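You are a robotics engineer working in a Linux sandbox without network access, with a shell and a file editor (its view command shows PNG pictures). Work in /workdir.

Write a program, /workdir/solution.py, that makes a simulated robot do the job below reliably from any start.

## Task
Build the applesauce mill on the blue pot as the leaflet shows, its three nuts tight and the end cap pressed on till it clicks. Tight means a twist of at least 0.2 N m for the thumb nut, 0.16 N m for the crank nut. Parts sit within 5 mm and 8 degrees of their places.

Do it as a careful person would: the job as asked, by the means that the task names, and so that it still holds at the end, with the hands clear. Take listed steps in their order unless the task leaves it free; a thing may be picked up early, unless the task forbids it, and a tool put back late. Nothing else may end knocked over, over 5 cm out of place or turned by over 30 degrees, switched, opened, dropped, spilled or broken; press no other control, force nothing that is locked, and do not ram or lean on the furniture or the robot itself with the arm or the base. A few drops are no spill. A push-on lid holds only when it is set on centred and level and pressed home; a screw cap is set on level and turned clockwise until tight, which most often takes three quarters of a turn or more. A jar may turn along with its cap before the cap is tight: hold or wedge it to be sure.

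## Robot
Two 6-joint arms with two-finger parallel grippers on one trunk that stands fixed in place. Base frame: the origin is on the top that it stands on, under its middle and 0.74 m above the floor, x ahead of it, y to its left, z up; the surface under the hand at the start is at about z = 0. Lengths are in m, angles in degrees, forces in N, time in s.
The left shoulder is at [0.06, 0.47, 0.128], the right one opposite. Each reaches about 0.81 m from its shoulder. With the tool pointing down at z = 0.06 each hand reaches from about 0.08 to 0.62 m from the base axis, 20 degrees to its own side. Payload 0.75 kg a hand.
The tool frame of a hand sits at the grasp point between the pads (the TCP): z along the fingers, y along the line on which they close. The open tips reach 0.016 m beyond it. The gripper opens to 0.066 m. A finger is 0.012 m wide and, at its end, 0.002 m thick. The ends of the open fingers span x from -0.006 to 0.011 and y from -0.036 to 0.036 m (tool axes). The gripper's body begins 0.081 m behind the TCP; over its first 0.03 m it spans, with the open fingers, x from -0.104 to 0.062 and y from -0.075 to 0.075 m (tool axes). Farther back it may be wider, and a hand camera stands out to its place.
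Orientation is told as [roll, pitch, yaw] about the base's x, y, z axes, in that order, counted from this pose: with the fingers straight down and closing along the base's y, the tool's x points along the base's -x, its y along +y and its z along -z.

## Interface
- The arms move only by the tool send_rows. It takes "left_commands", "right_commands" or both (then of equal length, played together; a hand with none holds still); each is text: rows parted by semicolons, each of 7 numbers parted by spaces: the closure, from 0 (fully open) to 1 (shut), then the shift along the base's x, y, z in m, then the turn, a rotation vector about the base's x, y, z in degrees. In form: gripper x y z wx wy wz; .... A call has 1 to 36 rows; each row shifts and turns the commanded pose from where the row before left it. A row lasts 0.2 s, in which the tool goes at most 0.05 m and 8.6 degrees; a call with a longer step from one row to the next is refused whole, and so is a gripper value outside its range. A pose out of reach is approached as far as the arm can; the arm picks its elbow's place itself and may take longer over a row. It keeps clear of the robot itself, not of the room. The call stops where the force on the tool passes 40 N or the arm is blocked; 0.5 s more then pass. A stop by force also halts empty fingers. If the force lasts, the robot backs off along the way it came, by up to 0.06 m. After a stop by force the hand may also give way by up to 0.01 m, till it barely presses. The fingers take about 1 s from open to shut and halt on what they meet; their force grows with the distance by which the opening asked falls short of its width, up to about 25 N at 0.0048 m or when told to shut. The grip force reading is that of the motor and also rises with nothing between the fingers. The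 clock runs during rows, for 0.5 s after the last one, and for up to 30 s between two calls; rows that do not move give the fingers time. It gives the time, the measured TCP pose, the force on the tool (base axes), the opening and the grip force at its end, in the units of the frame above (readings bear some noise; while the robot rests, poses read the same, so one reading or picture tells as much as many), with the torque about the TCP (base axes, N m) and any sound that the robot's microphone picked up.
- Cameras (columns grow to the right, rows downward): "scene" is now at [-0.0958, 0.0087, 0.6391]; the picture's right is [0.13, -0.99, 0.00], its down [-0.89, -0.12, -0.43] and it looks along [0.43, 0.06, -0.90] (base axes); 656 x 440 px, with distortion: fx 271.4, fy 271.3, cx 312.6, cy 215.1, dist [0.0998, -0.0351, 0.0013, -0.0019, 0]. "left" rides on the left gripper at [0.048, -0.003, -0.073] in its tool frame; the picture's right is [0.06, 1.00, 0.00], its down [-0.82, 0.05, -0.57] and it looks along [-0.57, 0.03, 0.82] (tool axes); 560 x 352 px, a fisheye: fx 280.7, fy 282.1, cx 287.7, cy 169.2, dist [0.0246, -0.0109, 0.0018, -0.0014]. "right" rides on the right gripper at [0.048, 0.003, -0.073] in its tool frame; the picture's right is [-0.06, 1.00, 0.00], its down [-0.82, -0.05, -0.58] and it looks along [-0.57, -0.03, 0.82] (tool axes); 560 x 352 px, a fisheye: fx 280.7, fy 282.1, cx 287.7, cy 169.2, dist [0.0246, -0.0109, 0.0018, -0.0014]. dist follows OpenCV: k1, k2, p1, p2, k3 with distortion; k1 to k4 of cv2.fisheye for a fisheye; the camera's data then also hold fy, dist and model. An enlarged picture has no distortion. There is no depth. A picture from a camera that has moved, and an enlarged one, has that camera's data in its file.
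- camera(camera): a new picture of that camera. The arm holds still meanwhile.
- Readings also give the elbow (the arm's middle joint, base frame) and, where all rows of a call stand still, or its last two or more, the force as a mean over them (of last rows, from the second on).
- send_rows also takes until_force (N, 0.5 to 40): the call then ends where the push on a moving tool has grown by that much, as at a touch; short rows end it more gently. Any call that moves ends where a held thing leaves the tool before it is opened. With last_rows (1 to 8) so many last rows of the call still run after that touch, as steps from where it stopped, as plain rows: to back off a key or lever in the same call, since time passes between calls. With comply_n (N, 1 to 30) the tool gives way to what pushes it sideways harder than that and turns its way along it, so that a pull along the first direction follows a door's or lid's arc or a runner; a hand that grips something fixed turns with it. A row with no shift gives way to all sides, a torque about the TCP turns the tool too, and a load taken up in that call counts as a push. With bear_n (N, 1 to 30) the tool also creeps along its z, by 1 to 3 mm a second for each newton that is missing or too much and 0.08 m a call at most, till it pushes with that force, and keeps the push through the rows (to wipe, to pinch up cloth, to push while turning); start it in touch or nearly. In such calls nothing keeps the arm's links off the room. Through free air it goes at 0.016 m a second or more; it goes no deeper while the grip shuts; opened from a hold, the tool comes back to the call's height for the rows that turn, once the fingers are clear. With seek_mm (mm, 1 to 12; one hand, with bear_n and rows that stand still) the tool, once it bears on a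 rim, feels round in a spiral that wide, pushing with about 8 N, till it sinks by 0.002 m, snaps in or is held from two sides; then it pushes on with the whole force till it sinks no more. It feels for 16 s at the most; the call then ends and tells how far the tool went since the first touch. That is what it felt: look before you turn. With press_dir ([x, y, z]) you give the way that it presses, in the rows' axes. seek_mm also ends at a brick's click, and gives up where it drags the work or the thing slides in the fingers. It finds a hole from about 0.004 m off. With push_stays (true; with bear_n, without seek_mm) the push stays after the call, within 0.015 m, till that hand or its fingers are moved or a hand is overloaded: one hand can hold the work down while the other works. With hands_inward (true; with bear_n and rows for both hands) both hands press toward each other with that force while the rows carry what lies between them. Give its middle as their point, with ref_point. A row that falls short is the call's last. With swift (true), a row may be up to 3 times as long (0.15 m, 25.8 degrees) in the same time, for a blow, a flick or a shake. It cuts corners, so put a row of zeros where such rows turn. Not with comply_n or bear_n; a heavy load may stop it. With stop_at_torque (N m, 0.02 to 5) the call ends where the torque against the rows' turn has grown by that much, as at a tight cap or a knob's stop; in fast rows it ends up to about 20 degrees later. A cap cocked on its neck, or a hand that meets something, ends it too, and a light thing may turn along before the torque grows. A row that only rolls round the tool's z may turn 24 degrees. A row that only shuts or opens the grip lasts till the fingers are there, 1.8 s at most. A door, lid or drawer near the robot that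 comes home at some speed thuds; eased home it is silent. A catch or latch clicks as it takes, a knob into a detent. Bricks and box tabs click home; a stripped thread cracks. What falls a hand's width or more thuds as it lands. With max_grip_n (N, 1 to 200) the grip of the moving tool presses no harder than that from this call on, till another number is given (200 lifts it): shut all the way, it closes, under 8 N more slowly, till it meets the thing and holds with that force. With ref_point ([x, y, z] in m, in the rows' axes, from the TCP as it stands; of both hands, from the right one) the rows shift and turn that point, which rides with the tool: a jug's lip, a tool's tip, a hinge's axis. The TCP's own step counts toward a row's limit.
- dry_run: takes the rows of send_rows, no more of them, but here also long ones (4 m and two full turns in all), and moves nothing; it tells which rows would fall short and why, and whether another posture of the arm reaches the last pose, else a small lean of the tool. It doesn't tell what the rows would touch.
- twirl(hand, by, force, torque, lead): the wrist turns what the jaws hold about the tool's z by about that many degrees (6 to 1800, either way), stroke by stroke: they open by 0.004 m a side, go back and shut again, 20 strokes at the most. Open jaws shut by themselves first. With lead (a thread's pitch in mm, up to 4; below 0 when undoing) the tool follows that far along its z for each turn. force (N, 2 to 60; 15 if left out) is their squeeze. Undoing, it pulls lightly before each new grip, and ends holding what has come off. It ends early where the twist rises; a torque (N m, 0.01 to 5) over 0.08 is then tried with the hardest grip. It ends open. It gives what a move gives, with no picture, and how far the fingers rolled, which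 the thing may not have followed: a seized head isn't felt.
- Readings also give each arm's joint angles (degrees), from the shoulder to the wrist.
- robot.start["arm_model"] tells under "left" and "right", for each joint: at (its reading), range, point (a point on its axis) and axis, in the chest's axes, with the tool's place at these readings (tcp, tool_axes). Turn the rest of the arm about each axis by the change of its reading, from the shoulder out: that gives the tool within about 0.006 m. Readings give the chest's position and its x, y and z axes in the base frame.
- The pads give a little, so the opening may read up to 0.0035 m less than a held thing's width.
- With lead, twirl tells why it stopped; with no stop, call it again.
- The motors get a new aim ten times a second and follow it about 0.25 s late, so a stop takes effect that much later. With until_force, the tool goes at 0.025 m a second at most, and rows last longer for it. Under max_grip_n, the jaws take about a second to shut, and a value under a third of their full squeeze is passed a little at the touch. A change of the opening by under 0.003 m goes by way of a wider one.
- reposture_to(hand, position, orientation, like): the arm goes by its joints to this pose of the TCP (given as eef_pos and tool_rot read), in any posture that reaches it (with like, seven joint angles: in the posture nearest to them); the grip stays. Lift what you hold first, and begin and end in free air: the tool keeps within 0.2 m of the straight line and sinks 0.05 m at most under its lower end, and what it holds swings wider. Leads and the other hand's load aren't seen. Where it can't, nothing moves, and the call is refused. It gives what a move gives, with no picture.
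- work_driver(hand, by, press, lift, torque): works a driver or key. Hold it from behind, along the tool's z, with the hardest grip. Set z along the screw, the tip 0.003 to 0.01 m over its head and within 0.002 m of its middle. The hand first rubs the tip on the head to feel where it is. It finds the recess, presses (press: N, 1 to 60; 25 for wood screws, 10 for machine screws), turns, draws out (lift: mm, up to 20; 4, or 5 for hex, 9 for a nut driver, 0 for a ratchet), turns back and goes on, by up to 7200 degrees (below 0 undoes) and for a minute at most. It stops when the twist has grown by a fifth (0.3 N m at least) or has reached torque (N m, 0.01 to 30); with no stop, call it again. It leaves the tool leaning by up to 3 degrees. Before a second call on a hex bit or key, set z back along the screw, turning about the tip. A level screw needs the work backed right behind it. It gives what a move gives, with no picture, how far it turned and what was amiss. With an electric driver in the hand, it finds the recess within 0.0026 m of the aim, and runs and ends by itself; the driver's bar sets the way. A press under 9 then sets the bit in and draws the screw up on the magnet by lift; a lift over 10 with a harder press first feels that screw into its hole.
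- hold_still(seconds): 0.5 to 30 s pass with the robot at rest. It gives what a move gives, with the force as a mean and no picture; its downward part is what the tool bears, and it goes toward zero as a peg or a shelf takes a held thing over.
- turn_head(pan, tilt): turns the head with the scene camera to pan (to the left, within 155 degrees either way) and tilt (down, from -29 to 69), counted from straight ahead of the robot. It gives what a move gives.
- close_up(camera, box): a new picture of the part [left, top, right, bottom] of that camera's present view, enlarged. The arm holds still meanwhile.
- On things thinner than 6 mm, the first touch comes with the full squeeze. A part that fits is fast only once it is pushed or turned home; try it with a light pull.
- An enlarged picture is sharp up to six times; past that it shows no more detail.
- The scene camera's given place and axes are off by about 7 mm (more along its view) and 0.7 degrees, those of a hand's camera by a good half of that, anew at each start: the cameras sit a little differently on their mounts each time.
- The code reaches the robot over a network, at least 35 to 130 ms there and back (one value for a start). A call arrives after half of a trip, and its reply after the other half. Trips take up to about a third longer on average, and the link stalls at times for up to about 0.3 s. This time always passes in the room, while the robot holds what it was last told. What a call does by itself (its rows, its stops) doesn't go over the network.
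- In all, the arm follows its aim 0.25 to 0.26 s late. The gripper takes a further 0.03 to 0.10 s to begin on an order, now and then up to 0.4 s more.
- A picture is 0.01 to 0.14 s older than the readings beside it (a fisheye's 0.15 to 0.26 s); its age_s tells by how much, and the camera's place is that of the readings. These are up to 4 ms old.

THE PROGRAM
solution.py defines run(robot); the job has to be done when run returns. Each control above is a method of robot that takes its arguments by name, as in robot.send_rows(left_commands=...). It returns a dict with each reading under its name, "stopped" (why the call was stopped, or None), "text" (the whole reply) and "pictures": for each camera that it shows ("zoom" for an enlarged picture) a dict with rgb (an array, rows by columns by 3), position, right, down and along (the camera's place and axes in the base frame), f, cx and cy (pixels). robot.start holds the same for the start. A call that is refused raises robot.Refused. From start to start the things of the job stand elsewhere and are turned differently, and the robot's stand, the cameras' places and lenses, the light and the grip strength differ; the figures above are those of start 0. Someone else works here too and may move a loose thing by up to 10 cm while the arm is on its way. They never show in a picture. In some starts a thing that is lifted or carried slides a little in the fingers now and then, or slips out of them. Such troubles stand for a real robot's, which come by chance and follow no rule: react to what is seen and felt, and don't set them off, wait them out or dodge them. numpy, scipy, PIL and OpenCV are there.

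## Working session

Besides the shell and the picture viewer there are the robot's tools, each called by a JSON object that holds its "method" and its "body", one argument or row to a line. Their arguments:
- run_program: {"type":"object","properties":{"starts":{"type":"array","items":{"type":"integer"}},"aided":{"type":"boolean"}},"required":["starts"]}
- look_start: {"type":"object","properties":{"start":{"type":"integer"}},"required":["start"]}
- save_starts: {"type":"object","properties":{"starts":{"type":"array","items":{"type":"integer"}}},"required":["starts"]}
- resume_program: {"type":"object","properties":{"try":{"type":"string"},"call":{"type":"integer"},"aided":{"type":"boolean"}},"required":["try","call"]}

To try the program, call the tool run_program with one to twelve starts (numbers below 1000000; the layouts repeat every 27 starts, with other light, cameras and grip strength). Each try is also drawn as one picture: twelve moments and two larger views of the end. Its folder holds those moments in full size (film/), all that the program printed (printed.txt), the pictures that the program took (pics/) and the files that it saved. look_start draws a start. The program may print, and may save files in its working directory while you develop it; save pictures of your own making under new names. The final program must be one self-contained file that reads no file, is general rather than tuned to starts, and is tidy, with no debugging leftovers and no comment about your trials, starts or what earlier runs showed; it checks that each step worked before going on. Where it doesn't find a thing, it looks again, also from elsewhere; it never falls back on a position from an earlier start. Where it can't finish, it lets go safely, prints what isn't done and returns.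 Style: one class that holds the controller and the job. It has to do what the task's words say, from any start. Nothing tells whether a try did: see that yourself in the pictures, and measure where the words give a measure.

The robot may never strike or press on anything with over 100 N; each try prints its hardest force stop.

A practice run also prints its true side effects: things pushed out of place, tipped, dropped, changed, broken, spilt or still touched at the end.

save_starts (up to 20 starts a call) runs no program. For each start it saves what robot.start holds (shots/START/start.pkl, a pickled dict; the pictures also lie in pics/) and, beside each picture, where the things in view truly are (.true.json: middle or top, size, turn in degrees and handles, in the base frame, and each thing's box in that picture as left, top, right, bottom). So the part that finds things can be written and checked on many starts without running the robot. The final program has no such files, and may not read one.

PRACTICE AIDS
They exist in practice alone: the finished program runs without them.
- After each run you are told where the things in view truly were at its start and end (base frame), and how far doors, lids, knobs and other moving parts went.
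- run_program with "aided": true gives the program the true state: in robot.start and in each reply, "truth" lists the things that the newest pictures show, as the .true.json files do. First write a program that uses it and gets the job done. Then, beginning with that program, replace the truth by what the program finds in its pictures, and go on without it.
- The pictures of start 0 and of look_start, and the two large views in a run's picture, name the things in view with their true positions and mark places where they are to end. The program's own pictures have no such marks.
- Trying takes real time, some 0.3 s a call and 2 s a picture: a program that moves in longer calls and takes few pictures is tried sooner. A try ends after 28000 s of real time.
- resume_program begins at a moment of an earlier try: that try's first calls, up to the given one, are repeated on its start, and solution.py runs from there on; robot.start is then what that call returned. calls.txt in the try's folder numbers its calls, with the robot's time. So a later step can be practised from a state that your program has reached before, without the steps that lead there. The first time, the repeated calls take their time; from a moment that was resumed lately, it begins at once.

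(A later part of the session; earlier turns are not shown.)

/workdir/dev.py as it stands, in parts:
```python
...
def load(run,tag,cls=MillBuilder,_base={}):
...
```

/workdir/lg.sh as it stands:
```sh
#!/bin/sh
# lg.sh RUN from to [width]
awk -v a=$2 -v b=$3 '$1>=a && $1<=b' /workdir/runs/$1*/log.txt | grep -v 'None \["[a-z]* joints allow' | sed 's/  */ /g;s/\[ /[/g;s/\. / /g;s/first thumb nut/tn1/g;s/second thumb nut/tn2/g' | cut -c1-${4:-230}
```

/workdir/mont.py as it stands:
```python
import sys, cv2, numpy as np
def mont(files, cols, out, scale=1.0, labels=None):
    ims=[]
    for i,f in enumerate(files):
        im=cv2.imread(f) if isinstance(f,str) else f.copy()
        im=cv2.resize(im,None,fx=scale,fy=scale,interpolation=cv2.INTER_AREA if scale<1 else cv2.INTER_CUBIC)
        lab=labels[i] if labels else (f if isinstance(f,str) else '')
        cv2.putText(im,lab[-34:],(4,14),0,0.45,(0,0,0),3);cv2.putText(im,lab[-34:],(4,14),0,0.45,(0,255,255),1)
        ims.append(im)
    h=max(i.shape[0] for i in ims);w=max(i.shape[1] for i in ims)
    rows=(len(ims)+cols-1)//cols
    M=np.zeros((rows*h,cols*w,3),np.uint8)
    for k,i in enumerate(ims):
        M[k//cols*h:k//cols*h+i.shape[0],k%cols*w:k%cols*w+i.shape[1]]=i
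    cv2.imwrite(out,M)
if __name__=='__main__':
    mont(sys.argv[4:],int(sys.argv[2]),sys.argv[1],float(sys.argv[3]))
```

{"method": "run_program", "body": {
  "starts": [0,3,4,7],
  "aided": true
}}

```text
start 0: the program crashed; ended at 145 s after 134 calls; force stops 0; side effects: mill collar is still touched; picture: runs/015_start0/film.png
truly, at the start (base frame, m): enamel pot middle [0.288, 0.088, 0.04], turned -85.0 degrees; pot collar middle [0.254, -0.149, 0.009], turned -99.0 degrees; mill bowl middle [0.393, 0.345, 0.051], turned -90.0 degrees; sieve disc middle [0.119, 0.228, 0.011], turned -102.0 degrees; spindle middle [0.499, -0.271, 0.06], turned -70.0 degrees; sweep paddle middle [0.22, -0.306, 0.02], turned 174.0 degrees; spring middle [0.376, -0.388, 0.012], turned -32.0 degrees; thrust washer middle [0.446, 0.136, 0.004], turned 20.0 degrees; bridge bar middle [0.404, -0.179, 0.005], turned -94.0 degrees; bearing bush middle [0.259, 0.26, 0.009], turned -37.0 degrees; crank middle [0.551, -0.185, 0.025], turned -1.0 degrees; wooden grip middle [0.097, -0.111, 0.016], turned -53.0 degrees; thumb nut middle [0.272, 0.418, 0.007], turned 120.0 degrees; thumb nut middle [0.449, 0.072, 0.007], turned 147.0 degrees; crank nut middle [0.444, -0.431, 0.008], turned 45.0 degrees; end cap middle [0.339, -0.321, 0.008], turned 94.0 degrees
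truly, at the end (base frame, m): enamel pot middle [0.288, 0.088, 0.04], turned -85.0 degrees; pot collar middle [0.29, 0.086, 0.107], turned -151.0 degrees; mill bowl middle [0.393, 0.345, 0.051], turned -90.0 degrees; sieve disc middle [0.119, 0.228, 0.011], turned -102.0 degrees; spindle middle [0.499, -0.271, 0.06], turned -70.0 degrees; sweep paddle middle [0.22, -0.306, 0.02], turned 174.0 degrees; spring middle [0.376, -0.388, 0.012], turned -32.0 degrees; thrust washer middle [0.446, 0.136, 0.004], turned 20.0 degrees; bridge bar middle [0.404, -0.179, 0.005], turned -94.0 degrees; bearing bush middle [0.259, 0.26, 0.009], turned -37.0 degrees; wooden grip middle [0.097, -0.111, 0.016], turned -53.0 degrees; thumb nut middle [0.272, 0.418, 0.007], turned 120.0 degrees; thumb nut middle [0.449, 0.072, 0.007], turned 147.0 degrees; crank nut middle [0.444, -0.431, 0.008], turned 45.0 degrees; end cap middle [0.339, -0.321, 0.008], turned 94.0 degrees; shipping label middle [0.283, 0.635, 0.075], turned -90.0 degrees
Traceback (most recent call last):
  File "solution.py", line 5, in run
    for n in list(m.PARTS)[:8]: m.add_part(n)
                                ~~~~~~~~~~^^^
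  File "/workdir/dev.py", line 90, in add_part
    self.save('before '+name); super().add_part(name)
                               ~~~~~~~~~~~~~~~~^^^^^^
  File "/workdir/mill.py", line 1073, in add_part
    self.insert(hand, name, seat)
    ~~~~~~~~~~~^^^^^^^^^^^^^^^^^^
  File "/workdir/dev.py", line 86, in insert
    self.save('held '+name,hand=hand,name=name,seat=seat); self.watching=(name,seat); return super().insert(hand,name,seat,*a)
                                                                                             ~~~~~~~~~~~~~~^^^^^^^^^^^^^^^^^^^
  File "/workdir/mill.py", line 1009, in insert
    raise Mishap(f'the {name} does not go onto its seat')
RuntimeError: the collar does not go onto its seat

start 3: the program crashed; ended at 93 s after 76 calls; force stops 0; side effects: none; picture: runs/015_start3/film.png
truly, at the start (base frame, m): enamel pot middle [0.273, 0.091, 0.04], turned -4.0 degrees; pot collar middle [0.225, -0.13, 0.009], turned -105.0 degrees; mill bowl middle [0.393, 0.345, 0.051], turned -90.0 degrees; sieve disc middle [0.236, 0.275, 0.011], turned -84.0 degrees; spindle middle [0.425, -0.322, 0.06], turned -77.0 degrees; sweep paddle middle [0.116, -0.337, 0.02], turned 101.0 degrees; spring middle [0.423, -0.427, 0.012], turned -89.0 degrees; thrust washer middle [0.169, 0.375, 0.004], turned 0.0 degrees; bridge bar middle [0.377, -0.13, 0.005], turned -95.0 degrees; bearing bush middle [0.099, 0.137, 0.009], turned 104.0 degrees; crank middle [0.458, -0.115, 0.025], turned -87.0 degrees; wooden grip middle [0.212, -0.273, 0.016], turned 78.0 degrees; thumb nut middle [0.263, 0.421, 0.007], turned 151.0 degrees; thumb nut middle [0.232, 0.364, 0.007], turned 172.0 degrees; crank nut middle [0.496, -0.223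, 0.008], turned -119.0 degrees; end cap middle [0.417, -0.386, 0.008], turned -46.0 degrees
truly, at the end (base frame, m): enamel pot middle [0.273, 0.09, 0.04], turned -4.0 degrees; pot collar middle [0.272, 0.089, 0.083], turned -66.0 degrees; mill bowl middle [0.428, 0.305, 0.051], turned -88.0 degrees; sieve disc middle [0.236, 0.275, 0.011], turned -84.0 degrees; spindle middle [0.425, -0.322, 0.06], turned -77.0 degrees; sweep paddle middle [0.116, -0.337, 0.02], turned 101.0 degrees; spring middle [0.423, -0.427, 0.012], turned -89.0 degrees; thrust washer middle [0.169, 0.375, 0.004], turned 0.0 degrees; bridge bar middle [0.377, -0.13, 0.005], turned -95.0 degrees; bearing bush middle [0.099, 0.137, 0.009], turned 104.0 degrees; crank middle [0.458, -0.115, 0.025], turned -87.0 degrees; wooden grip middle [0.212, -0.273, 0.016], turned 78.0 degrees; thumb nut middle [0.263, 0.421, 0.007], turned 151.0 degrees; thumb nut middle [0.232, 0.364, 0.007], turned 172.0 degrees; crank nut middle [0.496, -0.223, 0.008], turned -119.0 degrees; end cap middle [0.417, -0.386, 0.008], turned -46.0 degrees
Traceback (most recent call last):
  File "solution.py", line 5, in run
    for n in list(m.PARTS)[:8]: m.add_part(n)
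                                ~~~~~~~~~~^^^
  File "/workdir/dev.py", line 90, in add_part
    self.save('before '+name); super().add_part(name)
                               ~~~~~~~~~~~~~~~~^^^^^^
  File "/workdir/mill.py", line 1072, in add_part
    hand, seat = self.fetch(name)
                 ~~~~~~~~~~^^^^^^
  File "/workdir/mill.py", line 1056, in fetch
    self.pick(hand, name, grasp)
    ~~~~~~~~~^^^^^^^^^^^^^^^^^^^
  File "/workdir/dev.py", line 83, in pick
    self.log('PICK',name,hand,'tilt %.0f'%(180-lean(grasp))); super().pick(hand,name,grasp)
                                                              ~~~~~~~~~~~~^^^^^^^^^^^^^^^^^
  File "/workdir/mill.py", line 924, in pick
    raise RuntimeError(f'the {name} is not in the fingers')
RuntimeError: the bowl is not in the fingers

start 4: the program crashed; ended at 67 s after 47 calls; force stops 0; side effects: none; picture: runs/015_start4/film.png
truly, at the start (base frame, m): enamel pot middle [0.294, 0.085, 0.04], turned -90.0 degrees; pot collar middle [0.275, -0.144, 0.009], turned -85.0 degrees; mill bowl middle [0.393, 0.345, 0.051], turned -90.0 degrees; sieve disc middle [0.229, 0.302, 0.011], turned 153.0 degrees; spindle middle [0.382, -0.337, 0.06], turned -66.0 degrees; sweep paddle middle [0.271, -0.323, 0.02], turned -8.0 degrees; spring middle [0.515, -0.321, 0.012], turned 120.0 degrees; thrust washer middle [0.25, 0.451, 0.004], turned -41.0 degrees; bridge bar middle [0.413, -0.168, 0.005], turned -90.0 degrees; bearing bush middle [0.026, 0.285, 0.009], turned 13.0 degrees; crank middle [0.421, -0.003, 0.025], turned 105.0 degrees; wooden grip middle [0.03, -0.128, 0.016], turned 145.0 degrees; thumb nut middle [0.122, 0.02, 0.007], turned 129.0 degrees; thumb nut middle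 [0.415, 0.198, 0.007], turned 109.0 degrees; crank nut middle [0.534, -0.196, 0.008], turned -43.0 degrees; end cap middle [0.127, -0.161, 0.008], turned -127.0 degrees
truly, at the end (base frame, m): enamel pot middle [0.294, 0.085, 0.04], turned -90.0 degrees; pot collar middle [0.294, 0.083, 0.083], turned -33.0 degrees; mill bowl middle [0.419, 0.307, 0.051], turned -90.0 degrees; sieve disc middle [0.229, 0.302, 0.011], turned 153.0 degrees; spindle middle [0.382, -0.337, 0.06], turned -66.0 degrees; sweep paddle middle [0.271, -0.323, 0.02], turned -8.0 degrees; spring middle [0.515, -0.321, 0.012], turned 120.0 degrees; thrust washer middle [0.25, 0.451, 0.004], turned -41.0 degrees; bridge bar middle [0.413, -0.168, 0.005], turned -90.0 degrees; bearing bush middle [0.026, 0.285, 0.009], turned 13.0 degrees; crank middle [0.421, -0.003, 0.025], turned 105.0 degrees; wooden grip middle [0.03, -0.128, 0.016], turned 145.0 degrees; thumb nut middle [0.122, 0.02, 0.007], turned 129.0 degrees; thumb nut middle [0.415, 0.198, 0.007], turned 109.0 degrees; crank nut middle [0.534, -0.196, 0.008], turned -43.0 degrees; end cap middle [0.127, -0.161, 0.008], turned -127.0 degrees
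Traceback (most recent call last):
  File "solution.py", line 5, in run
    for n in list(m.PARTS)[:8]: m.add_part(n)
                                ~~~~~~~~~~^^^
  File "/workdir/dev.py", line 90, in add_part
    self.save('before '+name); super().add_part(name)
                               ~~~~~~~~~~~~~~~~^^^^^^
  File "/workdir/mill.py", line 1072, in add_part
    hand, seat = self.fetch(name)
                 ~~~~~~~~~~^^^^^^
  File "/workdir/mill.py", line 1056, in fetch
    self.pick(hand, name, grasp)
    ~~~~~~~~~^^^^^^^^^^^^^^^^^^^
  File "/workdir/dev.py", line 83, in pick
    self.log('PICK',name,hand,'tilt %.0f'%(180-lean(grasp))); super().pick(hand,name,grasp)
                                                              ~~~~~~~~~~~~^^^^^^^^^^^^^^^^^
  File "/workdir/mill.py", line 924, in pick
    raise RuntimeError(f'the {name} is not in the fingers')
RuntimeError: the bowl is not in the fingers

start 7: the program crashed; ended at 322 s after 245 calls; force stops 2, the hardest at 40 N; side effects: pops leaflet is still touched; picture: runs/015_start7/film.png
truly, at the start (base frame, m): enamel pot middle [0.305, 0.091, 0.04], turned -86.0 degrees; pot collar middle [0.235, -0.164, 0.009], turned -106.0 degrees; mill bowl middle [0.394, 0.354, 0.051], turned -89.0 degrees; sieve disc middle [0.06, 0.208, 0.011], turned -23.0 degrees; spindle middle [0.456, -0.316, 0.06], turned -85.0 degrees; sweep paddle middle [0.16, -0.341, 0.02], turned -8.0 degrees; spring middle [0.577, -0.264, 0.012], turned -167.0 degrees; thrust washer middle [0.183, 0.175, 0.004], turned 44.0 degrees; bridge bar middle [0.43, -0.145, 0.005], turned -86.0 degrees; bearing bush middle [0.23, 0.489, 0.009], turned -155.0 degrees; crank middle [0.352, -0.345, 0.025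], turned -113.0 degrees; wooden grip middle [0.412, -0.403, 0.016], turned 173.0 degrees; thumb nut middle [0.186, 0.35, 0.007], turned 5.0 degrees; thumb nut middle [0.238, 0.364, 0.007], turned -100.0 degrees; crank nut middle [0.437, 0.041, 0.008], turned 51.0 degrees; end cap middle [0.606, -0.321, 0.008], turned -173.0 degrees
truly, at the end (base frame, m): enamel pot middle [0.305, 0.091, 0.04], turned -86.0 degrees; pot collar middle [0.304, 0.092, 0.083], turned -146.0 degrees; mill bowl middle [0.302, 0.093, 0.125], turned -147.0 degrees; sieve disc middle [0.301, 0.094, 0.089], turned 8.0 degrees; spindle middle [0.301, 0.095, 0.139], turned -36.0 degrees; sweep paddle middle [0.301, 0.095, 0.102], turned 57.0 degrees; spring middle [0.577, -0.264, 0.012], turned -167.0 degrees; thrust washer middle [0.183, 0.175, 0.004], turned 44.0 degrees; bridge bar middle [0.43, -0.145, 0.005], turned -86.0 degrees; bearing bush middle [0.23, 0.489, 0.009], turned -155.0 degrees; crank middle [0.352, -0.345, 0.025], turned -113.0 degrees; wooden grip middle [0.412, -0.403, 0.016], turned 173.0 degrees; thumb nut middle [0.186, 0.35, 0.007], turned 5.0 degrees; thumb nut middle [0.238, 0.364, 0.007], turned -100.0 degrees; end cap middle [0.606, -0.321, 0.008], turned -173.0 degrees; spindle holder middle [0.455, -0.315, 0.01], turned -85.0 degrees
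Traceback (most recent call last):
  File "solution.py", line 5, in run
    for n in list(m.PARTS)[:8]: m.add_part(n)
                                ~~~~~~~~~~^^^
  File "/workdir/dev.py", line 90, in add_part
    self.save('before '+name); super().add_part(name)
                               ~~~~~~~~~~~~~~~~^^^^^^
  File "/workdir/mill.py", line 1072, in add_part
    hand, seat = self.fetch(name)
                 ~~~~~~~~~~^^^^^^
  File "/workdir/mill.py", line 1067, in fetch
    self.pick(hand, name, grasp)
    ~~~~~~~~~^^^^^^^^^^^^^^^^^^^
  File "/workdir/dev.py", line 83, in pick
    self.log('PICK',name,hand,'tilt %.0f'%(180-lean(grasp))); super().pick(hand,name,grasp)
                                                              ~~~~~~~~~~~~^^^^^^^^^^^^^^^^^
  File "/workdir/mill.py", line 914, in pick
    raise RuntimeError(f'the {name} is not where it was')
RuntimeError: the spring is not where it was
```

```bash
cd /workdir; ./lg.sh 015_start0 11 45 170; echo; ./lg.sh 015_start3 22 80 170; ./lg.sh 015_start7 236 250 300
```

```text
11 12 PIC 11 scene leaflet q0.88 s3.0 n337
11 12 SAVE before collar wall 15
11 12 PICK collar right tilt 0
12 19 mv r 18 err [-8.1 -5 -1.4] lead [-0.2 0.7 -0.4 -0.1 -0.1 0.1] F [-1.6, -2.1, 2.4] op 0.066
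13 19 PIC 13 right collar q0.87 s1.5 n380
14 22 mv r 5 err [-5.1 -3 -2.8] lead [-0.2 0.7 -0.4 0 0.1 0.1] F [1.1, 2.0, 4.9] op 0.043
15 22 PIC 15 right collar q0.84 s1.2 n287
16 23 mv r 1 err [-2.8 -2.7 -3.7] lead [-0.1 0.7 -0.4 -0.1 0.1 0.1] F [-6.4, -6.0, 1.9] op 0.043
17 24 mv r 1 err [-1.3 -0.5 -2.1] lead [0.1 0.4 -0.4 -0.1 0.1 -0.1] F [-4.2, -5.0, -0.6] op 0.043
18 25 mv r 2 err [0.4 0.2 0.7] lead [-0.1 0.7 0.4 -0.1 -0.1 -0.1] F [0.7, 2.1, 4.7] op 0.043
19 26 mv r 1 err [0.4 -0.3 0.8] lead [0.1 0.7 0.3 -0.1 -0.1 -0.1] F [1.3, 2.3, 5.1] op 0.043
21 29 mv r 4 err [-0.6 -0.4 -6 ] lead [0.1 -0.7 -0.4 -0.1 0.2 0.1] F [0.0, -0.4, -9.1] op 0.0278
22 29 PIC 22 right collar q0.82 s0.7 n257
22 29 HELD collar [-0.85 -0.4 -0.08 -0.08 -0.27 0.11] 0.0278
22 29 SAVE held collar wall 28
23 34 mv r 13 err [-2.7 2.4 -2.2] lead [-0.2 0.7 -0.4 0.1 0.2 -0.1] F [-9.4, -19.4, -5.7] op 0.0269 off [-2.7 -1.1 28.8 2 0 -0.5]
24 34 PIC 24 right pot q0.51 s2.6 n87; collar* q0.83 s1.2 n168
24 34 off [-1.86 -6.04 26.79 1.87 -0.84 -0.13]
25 35 mv r 2 err [-0.1 -0.5 0 ] lead [-0.2 0.5 0.4 0.1 -0.2 -0.1] F [1.1, 3.1, 2.8] op 0.0269 off [0.7 0.5 17.5 0.1 -0.5 -0.5]
26 35 PIC 26 right pot q0.43 s1.1 n77; collar q0.81 s0.6 n242
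26 35 off [1.04 0.82 18.05 -0.08 -0.4 -0.53]
26 35 LINE collar 6
27 37 mv r 1 err [-0.4 1.1 1.5] lead [-0.1 -0.6 0.4 -0.1 -0.1 -0.1] F [1.7, 2.6, 1.5] op 0.0269 off [-1.2 -0.2 14.7 -0.2 0.1 -0.1]
28 38 mv r 1 err [-0.2 1.3 -1.6] lead [-0.1 -0.7 0.4 -0.1 0.1 0.1] F [6.1, 12.4, 5.7] op 0.0269 off [-1.4 -0.6 9.7 -0.2 0.2 0.4]
29 39 mv r 1 err [-0.9 1.7 -3.3] lead [-0.2 -0.7 0.2 -0.1 0.1 0.1] F [2.3, 6.9, 0.2] op 0.0269 off [-1.8 -1.3 6.4 0 0.1 0.5]
30 40 mv r 1 err [-1.1 1.4 -2.2] lead [-0.2 -0.7 0.2 -0.1 0.2 0.1] F [2.1, 9.3, -0.5] op 0.0269 off [-1.5 -1.5 6.5 -0.1 0.1 0.5]
31 41 mv r 1 err [-2.2 0.1 -1.4] lead [-0.2 -0.7 0.2 -0.1 -0.1 0.1] F [7.6, 20.5, 5.0] op 0.0269 off [-0.2 -2.5 6.3 -0.3 -0.3 0.2]
32 42 mv r 1 err [-2.1 0 -1.3] lead [-0.2 -0.7 0 -0.1 -0.2 0.1] F [6.5, 20.7, 3.6] op 0.0269 off [-0.1 -2.5 6.5 -0.3 -0.2 0.2]
33 43 mv r 2 err [-2.1 0 4.6] lead [-0.3 0.2 -0.2 -0.3 0.2 0 ] F [6.4, 19.4, 7.6] op 0.0269 off [-0.5 -2.1 6.7 0.1 0.5 0.1]
34 43 PIC 34 right pot q0.44 s1.5 n69; collar! q0.80 s6.2 n223
34 43 off [-0.11 -1.5 6.67 -0.17 0.53 0.71]
35 45 mv r 3 err [3.1 -3.9 -0.3] lead [0.2 0.7 -0.4 0.1 0.2 -0.1] F [-8.0, -16.5, -6.1] op 0.0269 off [4.3 3.5 14 0.1 -0.4 -0.6]
35 45 LINE collar 6.7
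36 46 mv r 1 err [0.7 -1.2 2.5] lead [0.2 0.7 -0.4 0.1 -0.2 -0.1] F [-7.6, -17.8, -3.1] op 0.0269 off [1.3 1.3 16 0.3 -0.1 -0.4]
37 46 mv r 1 err [-0 0.6 -0.6] lead [0.1 0.7 0.2 0.1 0.2 -0.1] F [2.0, 3.5, 3.9] op 0.0269 off [-0.7 0.2 11.3 0.1 0.2 -0.1]
38 48 mv r 1 err [-0.3 0.2 -1 ] lead [-0.1 0.7 0.2 0 0.1 -0.1] F [1.1, 2.6, 2.9] op 0.0269 off [-0.3 -0.2 9.3 -0.1 0.1 -0.1]
39 49 mv r 2 err [0.5 0.3 1.9] lead [-0.1 0.7 0.8 -0.2 -0.4 0.3] F [-0.4, 0.4, 8.0] op 0.0269 off [-0.4 0.1 6.4 0 0.1 0.4]
40 50 mv r 2 err [0.6 0.4 4 ] lead [0.2 0.9 0.7 -0.2 -0.4 0.5] F [6.5, 10.6, 16.5] op 0.0269 off [-0.5 0.4 5.8 0.1 0.3 0.3]
41 50 PIC 41 right pot q0.44 s1.2 n70; collar! q0.82 s8.4 n224
41 50 off [-1.03 -0.1 6.24 -0.02 0.47 0.44]
42 52 mv r 3 err [0.1 0.6 -2.6] lead [0.2 0.3 -0.1 -0.1 0.1 0.1] F [-9.4, -18.5, -6.2] op 0.0269 off [-0.5 -0.5 11.5 -0.2 -0.1 0.5]
42 52 LINE collar 6.2
43 52 mv r 1 err [1.6 0.1 -1.7] lead [-0.1 0.4 -0.1 0.1 0.1 -0.1] F [-9.1, -17.9, -4.7] op 0.0269 off [-0.5 1.9 11.3 0.2 -0.2 2.5]
44 53 mv r 1 err [0.9 -0.2 -1.5] lead [0.2 -0.7 0.4 0.1 -0 0.1] F [7.0, 13.0, 2.1] op 0.0269 off [-0.2 0.3 9.6 0.1 -0.1 3.2]
45 54 mv r 1 err [0.7 -0.2 -0.2] lead [0.2 -0.7 0.4 0.1 -0.1 0.1] F [6.7, 12.2, 2.8] op 0.0269 off [-0.2 0.1 9.4 0.1 -0.1 3.2]

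23 32 mv r 4 err [-1.2 -1.8 -8.3] lead [0.1 -0.7 -0.4 -0.1 0.2 0.1] F [0.5, -0.9, -7.4] op 0.0283
24 32 PIC 24 right collar q0.83 s3.9 n269
24 32 HELD collar [-0.15 -1.39 0.87 -0 0.04 -0.11] 0.0283
24 32 SAVE held collar wall 33
25 37 mv r 15 err [-1.6 2.3 -2.3] lead [-0.2 -0.4 0.4 0 -0.1 -0.1] F [-4.4, -16.0, -4.2] op 0.0283 off [-1.1 0.8 28.5 -0.5 -0 -1.1]
26 37 PIC 26 right pot q0.69 s2.0 n65; collar q0.85 s0.8 n190
26 37 off [1.92 -1.49 26.84 -0.6 -0.3 -1.43]
27 38 mv r 2 err [0.4 -0.1 -13.9] lead [-0.2 -0.7 0.4 0.1 -0.2 -0 ] F [6.6, 22.9, 1.5] op 0.0283 off [0.2 -0.7 3.1 -1.7 0 0.1]
28 38 PIC 28 right pot q0.58 s0.9 n47; collar q0.86 s0.3 n193
28 38 off [0.42 -2.71 2.72 -1.7 0.19 0.18]
28 38 LINE collar 6
29 40 mv r 2 err [-1 1.2 -4.7] lead [0 -0.7 0.4 -0.1 -0.1 0.1] F [6.6, 25.0, 2.0] op 0.0283 off [-1.3 1.2 7.8 -0.3 0.4 0.2]
30 41 mv r 1 err [-1 -0.1 0.8] lead [-0.1 -0.6 0.3 -0.1 -0.2 0.1] F [6.8, 24.0, 1.3] op 0.0283 off [-1.2 0.1 11.6 0.1 0.3 0.2]
31 42 mv r 1 err [0.2 -0.9 -1.3] lead [-0.1 0 -0.1 0 0.1 -0 ] F [7.1, 22.0, 1.4] op 0.0283 off [0.3 -1.1 8.2 -0.2 -0.1 -0.1]
32 43 mv r 1 err [0.2 -1 0.1] lead [-0.1 0.7 -0.4 0.1 0.1 -0.1] F [-2.2, -8.3, -7.0] op 0.0281 off [0.4 -1.2 8.6 -0.2 -0.1 -0.1]
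33 44 mv r 1 err [0.5 0.2 1.4] lead [-0.1 0.7 -0.4 0.1 0.1 -0.1] F [-2.2, -10.1, -6.4] op 0.0281 off [0.6 0.2 9.8 0.2 -0.2 -0.1]
34 45 mv r 1 err [-0.5 0.8 1.7] lead [-0.2 0.7 -0.4 -0 0.2 0 ] F [2.8, 7.6, 0.6] op 0.0281 off [-0.7 1.1 9.9 0.5 0 0.2]
35 46 mv r 2 err [0.4 -0.6 -0.8] lead [-0.1 0.9 -0.2 -0 0.3 0.5] F [1.5, 5.7, -0.1] op 0.0281 off [0.2 -0.1 4.3 0.1 -0.1 0.4]
36 47 mv r 2 err [0.8 -0.3 3.8] lead [-0 1 0.6 0.2 -0.4 0.5] F [4.7, 13.3, 5.2] op 0.0281 off [0.7 0.3 3.3 0.2 -0.1 0.4]
37 47 PIC 37 right pot q0.58 s0.4 n48; collar q0.85 s1.2 n191
37 47 off [0.24 -1.57 3.53 -0.06 -0.32 0.33]
38 48 mv r 3 err [-0.9 -0.4 -0.9] lead [-0.2 0.6 -0.4 0.1 0 0.1] F [-4.0, -11.4, -6.5] op 0.0281 off [-1.1 -0.3 10.5 -0.2 0 0.2]
38 48 LINE collar 3.5
39 50 mv r 1 err [-0.8 -0.3 0.3] lead [-0.2 0.2 0.4 -0.1 -0.1 0.1] F [3.1, 12.8, 0.9] op 0.0281 off [-1 -0.3 10.5 -0.2 0.3 0.1]
40 50 mv r 1 err [0.4 -0.1 -4.2] lead [-0.1 -0.2 -0.4 -0.1 0.1 0.1] F [6.3, 22.7, 0.9] op 0.0281 off [0.4 -0.2 4.2 -0 0 -0.1]
41 52 mv r 2 err [0.4 -0.5 4.3] lead [0.2 0.6 -0.3 -0.1 0.3 0.1] F [7.6, 23.6, 4.0] op 0.0281 off [0.5 -0.2 4.1 0.6 -0.2 0 ]
42 52 PIC 42 right pot q0.56 s0.6 n49; collar q0.85 s1.4 n192
42 52 off [0.14 -1.9 4.24 0.22 -0.38 -0.01]
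43 53 mv r 3 err [-1.2 -0.7 1.7] lead [-0.1 0.7 -0.4 -0.1 -0 -0.1] F [-4.9, -13.8, -5.7] op 0.0281 off [-1.3 -0.7 13.7 -0 0.2 0 ]
43 53 LINE collar 4.2
44 54 mv r 1 err [-0.1 -1.1 -2.5] lead [-0.1 -0.7 0.4 -0.1 -0.1 -0.1] F [7.0, 23.8, 1.5] op 0.0281 off [-0.4 -2.1 8.3 -0.6 0.1 2.6]
45 55 mv r 1 err [0.5 -0.3 -0.2] lead [-0 -0.7 0.4 0 -0.2 -0.1] F [6.9, 23.5, 2.0] op 0.0281 off [0.1 -0.8 8.9 -0.3 -0 2.9]
46 56 mv r 1 err [-0.2 1 0.6] lead [0.1 -0.7 0.4 -0.1 -0.1 0.1] F [6.8, 23.6, 2.0] op 0.0281 off [-1 1.1 8.3 0.2 0.2 3.3]
47 57 mv r 1 err [0.2 0.9 1 ] lead [0.2 -0.7 0.4 -0.1 0 0.1] F [7.1, 23.0, 1.8] op 0.0281 off [-0.5 1.1 8 0.3 -0 3.3]
48 58 mv r 1 err [-0.3 -1 -1 ] lead [0.2 -0.3 -0.2 -0.1 0.1 0.1] F [7.9, 23.3, 1.2] op 0.0281 off [-0.8 -1.4 5.1 -0.1 0.1 3 ]
49 59 mv r 1 err [-0.3 -0.8 -0.9] lead [0.2 0.7 -0.4 -0.1 0.2 0.1] F [-1.3, -4.1, -4.2] op 0.0281 off [-0.8 -1.2 5.3 -0 0 3 ]
50 60 mv r 2 err [0.8 0.4 3.2] lead [0.1 1 0.4 0.1 -0 0.1] F [5.1, 15.7, 3.6] op 0.0281 off [0.4 0.3 4.1 0.4 -0.3 3 ]
51 60 PIC 51 right pot q0.58 s2.1 n49; collar q0.84 s0.3 n190
51 60 off [0.17 -1.83 3.95 0.45 -0.32 4.24]
52 62 mv r 3 err [0.4 -0.9 10.3] lead [0.2 0.7 -0.4 0.1 0.1 -0.1] F [-5.1, -19.1, -6.1] op 0.0281 off [0.8 -0.6 23.3 1.2 -0.3 -0.3]
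53 64 mv r 4 err [-1.1 0.2 3.9] lead [0.1 -0.7 0.4 -0 -0.2 -0.1] F [4.6, 14.7, 3.1] op 0.0281 off [-1.1 0 34.8 0.1 0.1 -0.1]
54 64 PIC 54 right pot q0.75 s0.5 n67; collar q0.85 s0.2 n190
54 64 off [-1.71 -2.08 35.16 0.03 0.26 -0.13]
55 66 mv r 3 err [-0.9 1.1 -1.3] lead [-0.1 0.4 0.4 -0.1 -0.2 -0.1] F [0.9, 6.3, 4.1] op 0.0281 off [-0.9 0.8 16.5 -0 0.1 -0.2]
56 66 PIC 56 right pot q0.50 s0.4 n44; collar q0.85 s0.1 n191
56 66 off [-1.49 -1.1 16.53 -0.1 0.27 -0.15]
56 66 LINE collar 4.0
57 67 mv r 1 err [-0.4 0.3 0.3] lead [0 0.6 -0.2 0.1 -0.1 0.1] F [-1.5, -5.3, 0.6] op 0.0281 off [0.2 0.4 11.5 -0.1 -0.2 -2.7]
58 68 mv r 1 err [0.1 0.3 -4.4] lead [-0.1 0 -0.1 0 0.1 0.1] F [2.6, 10.0, 2.8] op 0.0281 off [0.6 0.3 4.4 -0 0.1 -2.9]
59 69 mv r 2 err [0.5 0.4 0.2] lead [0 -0.6 0.5 0 -0.1 0.2] F [4.6, 15.6, 4.7] op 0.0281 off [1.1 0.4 -0.2 0.1 -0.1 -2.9]
60 69 PIC 60 right pot q0.50 s0.9 n51; collar q0.84 s2.3 n188
60 69 off [-0.26 -1.56 0.73 0.1 -0.14 -2.6 ]
62 73 mv r 4 err [0.8 0.5 -1.7] lead [0 0.7 -0.4 0.1 0.2 -0.1] F [-5.7, -21.5, -5.2] op 0.0432 off [-0.3 -1.6 0.7 0.1 -0.1 -2.6]
63 73 PIC 63 right pot q0.67 s1.2 n83; collar q0.89 s0.6 n272
63 73 off [-0.53 -1.56 0.12 0.16 0.04 -3.06]
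64 79 mv r 24 err [-1.9 -5.9 4.9] lead [0.2 -0.4 0.4 0.1 0.1 0.1] F [7.2, -4.1, 3.8] op 0.0432 off [-0.5 -1.6 0.1 0.2 0 -3.1]
65 79 PIC 65 scene pot q0.73 s1.1 n281; collar q0.80 s1.3 n600
65 79 off [-0.41 -1.46 0.05 0.11 0.15 -2.89]
65 79 TRUE pot [0.273, 0.09, 0.04] yaw -4.0 tilt 0 [0.0, 0.08] | est [272.7 90.8 0.2] yaw -3.7 tilt 0.4
65 79 TRUE collar [0.272, 0.089, 0.083] yaw -66.0 tilt 0 [0.074, 0.092] | est [271.7 89.2 74.2] yaw -66.6 tilt 0.4
65 79 SAVE before bowl wall 92
65 79 PICK bowl left tilt 21
66 83 mv l 8 err [-1.9 -2.4 -2.8] lead [0.2 0.7 -0 -0.1 0.1 0.1] F [-0.1, 1.0, 5.1] op 0.066
67 83 PIC 67 left bowl q0.74 s0.8 n576
68 85 mv l 4 err [-6.5 -0.9 -0.1] lead [-0.1 0.7 -0.4 0.1 -0.1 0.1] F [0.7, 2.6, 4.5] op 0.0269
69 85 PIC 69 left bowl q0.76 s1.2 n543
70 86 mv l 1 err [-3.8 -0.2 -4 ] lead [-0.2 0.6 -0.4 0.1 -0 -0.1] F [-5.4, 1.5, -0.7] op 0.0269
71 87 mv l 1 err [-1.1 -1 -1.5] lead [0.1 0.3 -0.4 0 0.1 -0 ] F [-5.9, 0.2, -3.7] op 0.0269
72 89 mv l 4 err [-0.3 1 -0.2] lead [0.1 0.7 0.2 -0.1 0.1 -0.1] F [-0.6, 1.5, 7.6] op 0.0271
73 90 mv l 1 err [0.2 0.4 -0.8] lead [-0.1 0.5 0 -0 -0.1 -0.1] F [-5.9, 2.1, 4.7] op 0.0271
75 93 mv l 4 err [0.9 -1.3 -2.2] lead [0.1 -0.7 -0.4 0.1 0.1 -0.1] F [1.5, 0.6, -7.1] op 0.0
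76 93 PIC 76 left bowl! q0.22 s3.2 n258
236 303 PIC 236 left bowl q0.80 s0.6 n63; sieve q0.81 s3.0 n95; spindle q0.73 s2.1 n104; paddle q0.76 s0.7 n263
236 303 off [-0.6 0.03 -0.17 0.35 -0.18 8.99]
238 307 mv l 4 err [0.4 -0.5 -5.8] lead [0.1 -0.7 -0.4 -0.1 0.1 -0.1] F [0.4, -0.7, -5.2] op 0.042 off [-0.6 0 -0.2 0.4 -0.2 9 ]
239 307 PIC 239 left bowl q0.81 s0.7 n99; spindle q0.64 s1.0 n182; paddle q0.77 s0.7 n334
239 307 off [-0.28 0.15 0.38 0.77 -0.1 7.96]
240 314 mv l 23 err [-2.1 3.9 6.7] lead [-0.2 -0.2 0.4 0.1 -0.1 -0.1] F [7.3, 3.5, 5.8] op 0.042 off [-0.3 0.2 0.4 0.8 -0.1 8 ]
241 314 PIC 241 scene pot q0.69 s1.4 n209; bowl q0.83 s3.1 n691; collar q0.73 s4.2 n230; spindle q0.70 s1.7 n167; paddle q0.71 s1.0 n329
241 314 off [-0.52 0.27 0.06 0.94 0.16 7.24]
241 314 TRUE pot [0.305, 0.091, 0.04] yaw -86.0 tilt 0 [0.0, 0.08] | est [302.3 90.9 0.2] yaw -85.3 tilt 0.2
241 314 TRUE collar [0.304, 0.092, 0.083] yaw -146.0 tilt 0 [0.074, 0.092] | est [302 91.9 74.2] yaw -145.4 tilt 0.2
241 314 TRUE bowl [0.302, 0.093, 0.125] yaw -147.0 tilt 0 [0.074, 0.175] | est [302 91.9 74.2] yaw -147.0 tilt 0.2
241 314 TRUE sieve [0.301, 0.094, 0.089] yaw 8.0 tilt 0 [0.078, 0.1] | est [301.3 93.7 78.2] yaw 6.4 tilt 0.2
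241 314 TRUE spindle [0.301, 0.095, 0.139] yaw -36.0 tilt 1 [0.084, 0.194] | est [301.3 93.7 84.2] yaw -39.0 tilt 0.2
241 314 TRUE paddle [0.301, 0.095, 0.102] yaw 57.0 tilt 0 [0.082, 0.122] | est [301.3 93.7 82.2] yaw 58.3 tilt 0.2
241 314 SAVE before spring wall 353
241 314 PICK spring right tilt 30
242 320 TEXT send_rows stopped in row 15 (right hand): the force on the tool passed its limit at 40 N (the readings are from after the stop); the commanded pose is now the measured one ['stops so far: 1, the hardest at 40 N', 'stopped in row 15 (right hand): the force on the tool passed its limit at
242 320 mv r 14 err [-13.2 -42.2 38.4] lead [0 0 0 0 0 0.] F [15.0, 2.5, 6.1] op 0.066
243 320 PIC 243 right cap q0.67 s1.7 n50; spring q0.56 s3.0 n222
244 322 TEXT send_rows stopped in row 6 (right hand): the force on the tool passed its limit at 40 N (the readings are from after the stop); the commanded pose is now the measured one ['stops so far: 2, the hardest at 40 N', 'stopped in row 6 (right hand): the force on the tool passed its limit at 4
244 322 mv r 8 err [2 -44.2 88.8] lead [0 0 0 0 0 0.] F [6.2, 2.2, 4.8] op 0.0319
245 322 PIC 245 right spring! q0.34 s4.2 n451
```

```bash
cd /workdir && python3 - <<'E'
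from mont import mont
fs=['runs/015_start0/ov/%04d.jpg'%n for n in (22,24,26,34,41)]+['runs/015_start3/ov/%04d.jpg'%n for n in (26,37,63,67,69,76)]+['runs/015_start7/ov/0243.jpg']
mont(fs,4,'v/a.jpg',.75,['']*12)
E
```

```text
(no output)
```

View /workdir/v/a.jpg

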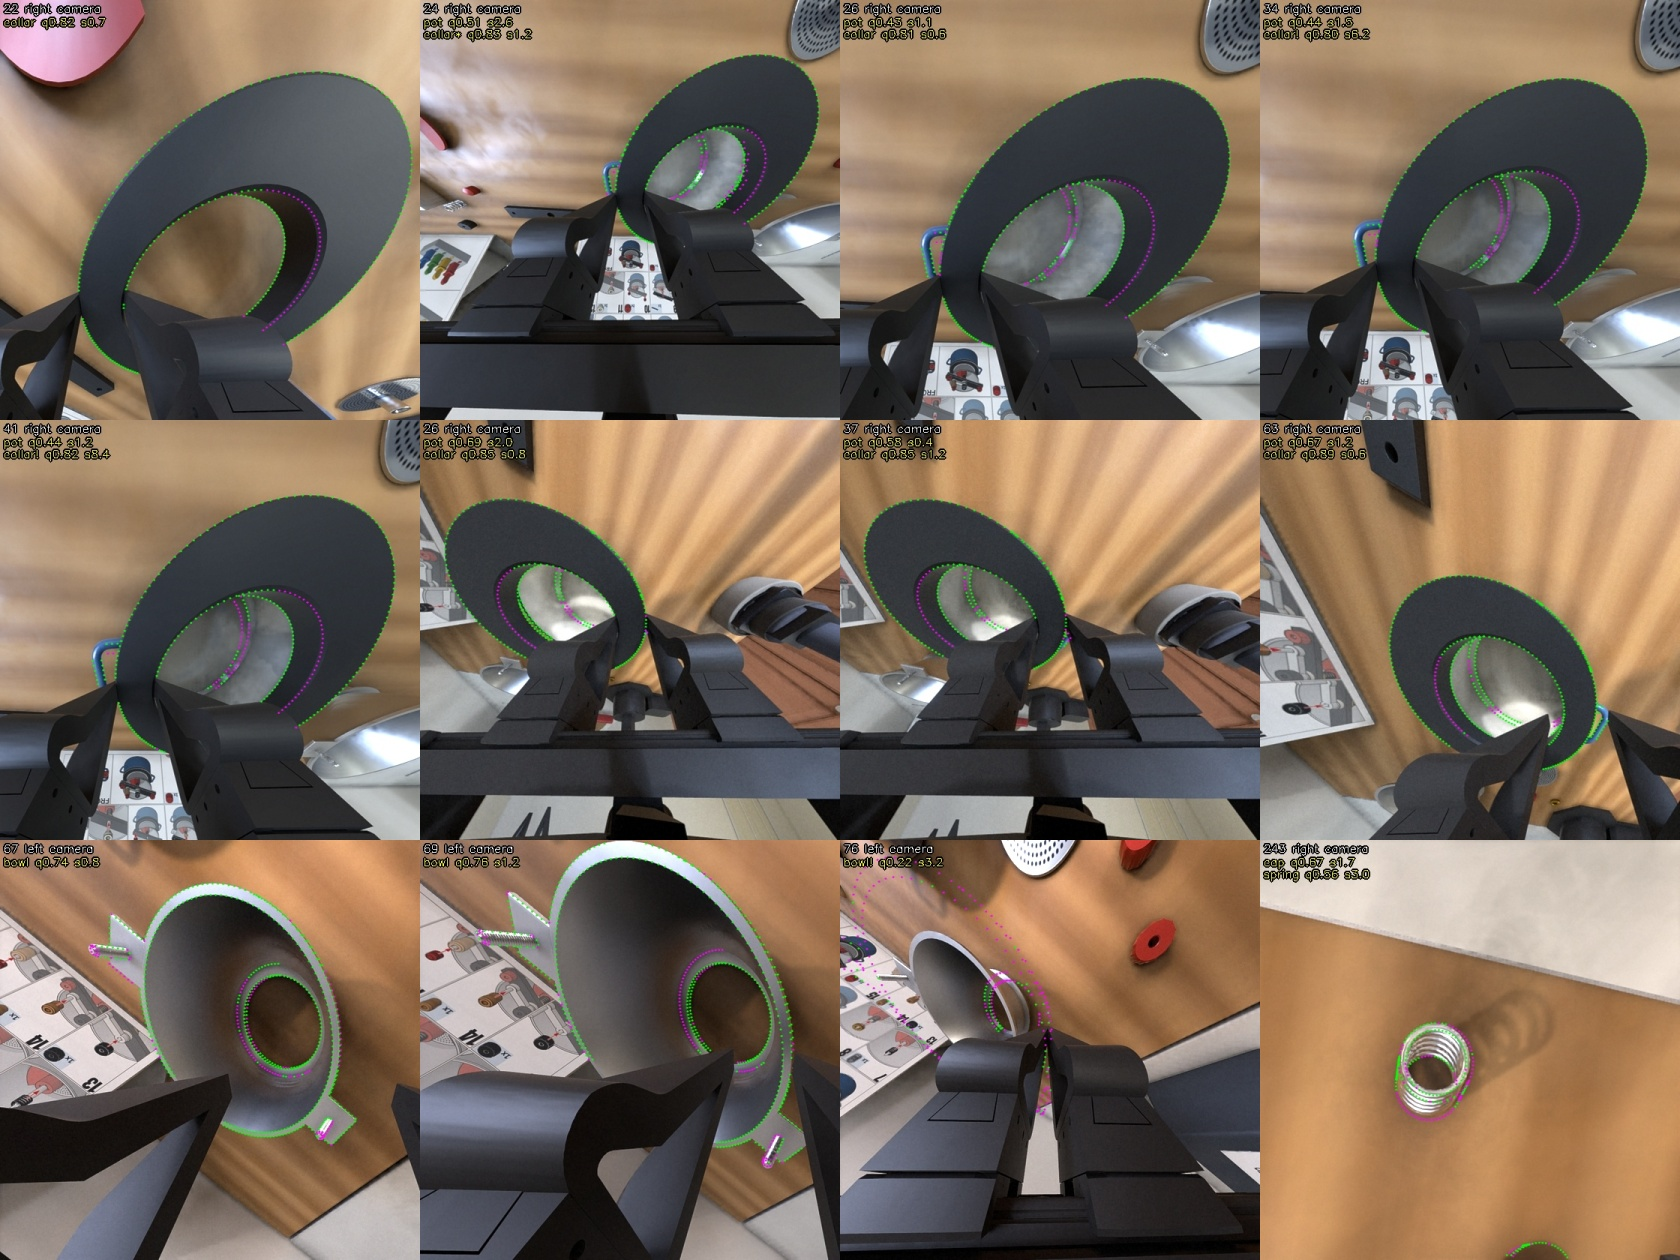

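```bash
cd /workdir && python3 - <<'E'
from mont import mont
import json,glob
mont(['runs/015_start7/ov/0006.jpg',sorted(glob.glob('runs/015_start7/film/*'))[-1],sorted(glob.glob('runs/015_start7/film/*'))[-2],sorted(glob.glob('runs/015_start7/film/*'))[-3]],2,'v/a.jpg',1.3,['']*4)
for S in range(27):
    out={}
    for f in glob.glob(f'shots/{S}/pics/*.true.json')+glob.glob(f'shots/{S+27}/pics/*.true.json'):
        for t in json.load(open(f))['things']:
            from dev import NAMES
            if t['name'] not in NAMES: out[t['name']]=(t['centre'],t['size'],t['yaw'])
    print(S,{k:v for k,v in out.items() if 'leaflet' in k})
E
```

```text
0 {}
1 {}
2 {}
3 {}
4 {}
5 {}
6 {}
7 {'leaflet': ([0.591, -0.021, 0.133], [0.42, 0.193, 0.265], -91.0)}
8 {'leaflet': ([0.593, 0.093, 0.133], [0.42, 0.193, 0.265], -90.0)}
9 {}
10 {'leaflet': ([0.589, 0.075, 0.133], [0.42, 0.193, 0.265], -90.0)}
11 {}
12 {}
13 {}
14 {}
15 {}
16 {}
17 {}
18 {}
19 {}
20 {}
21 {}
22 {}
23 {}
24 {}
25 {}
26 {}
```

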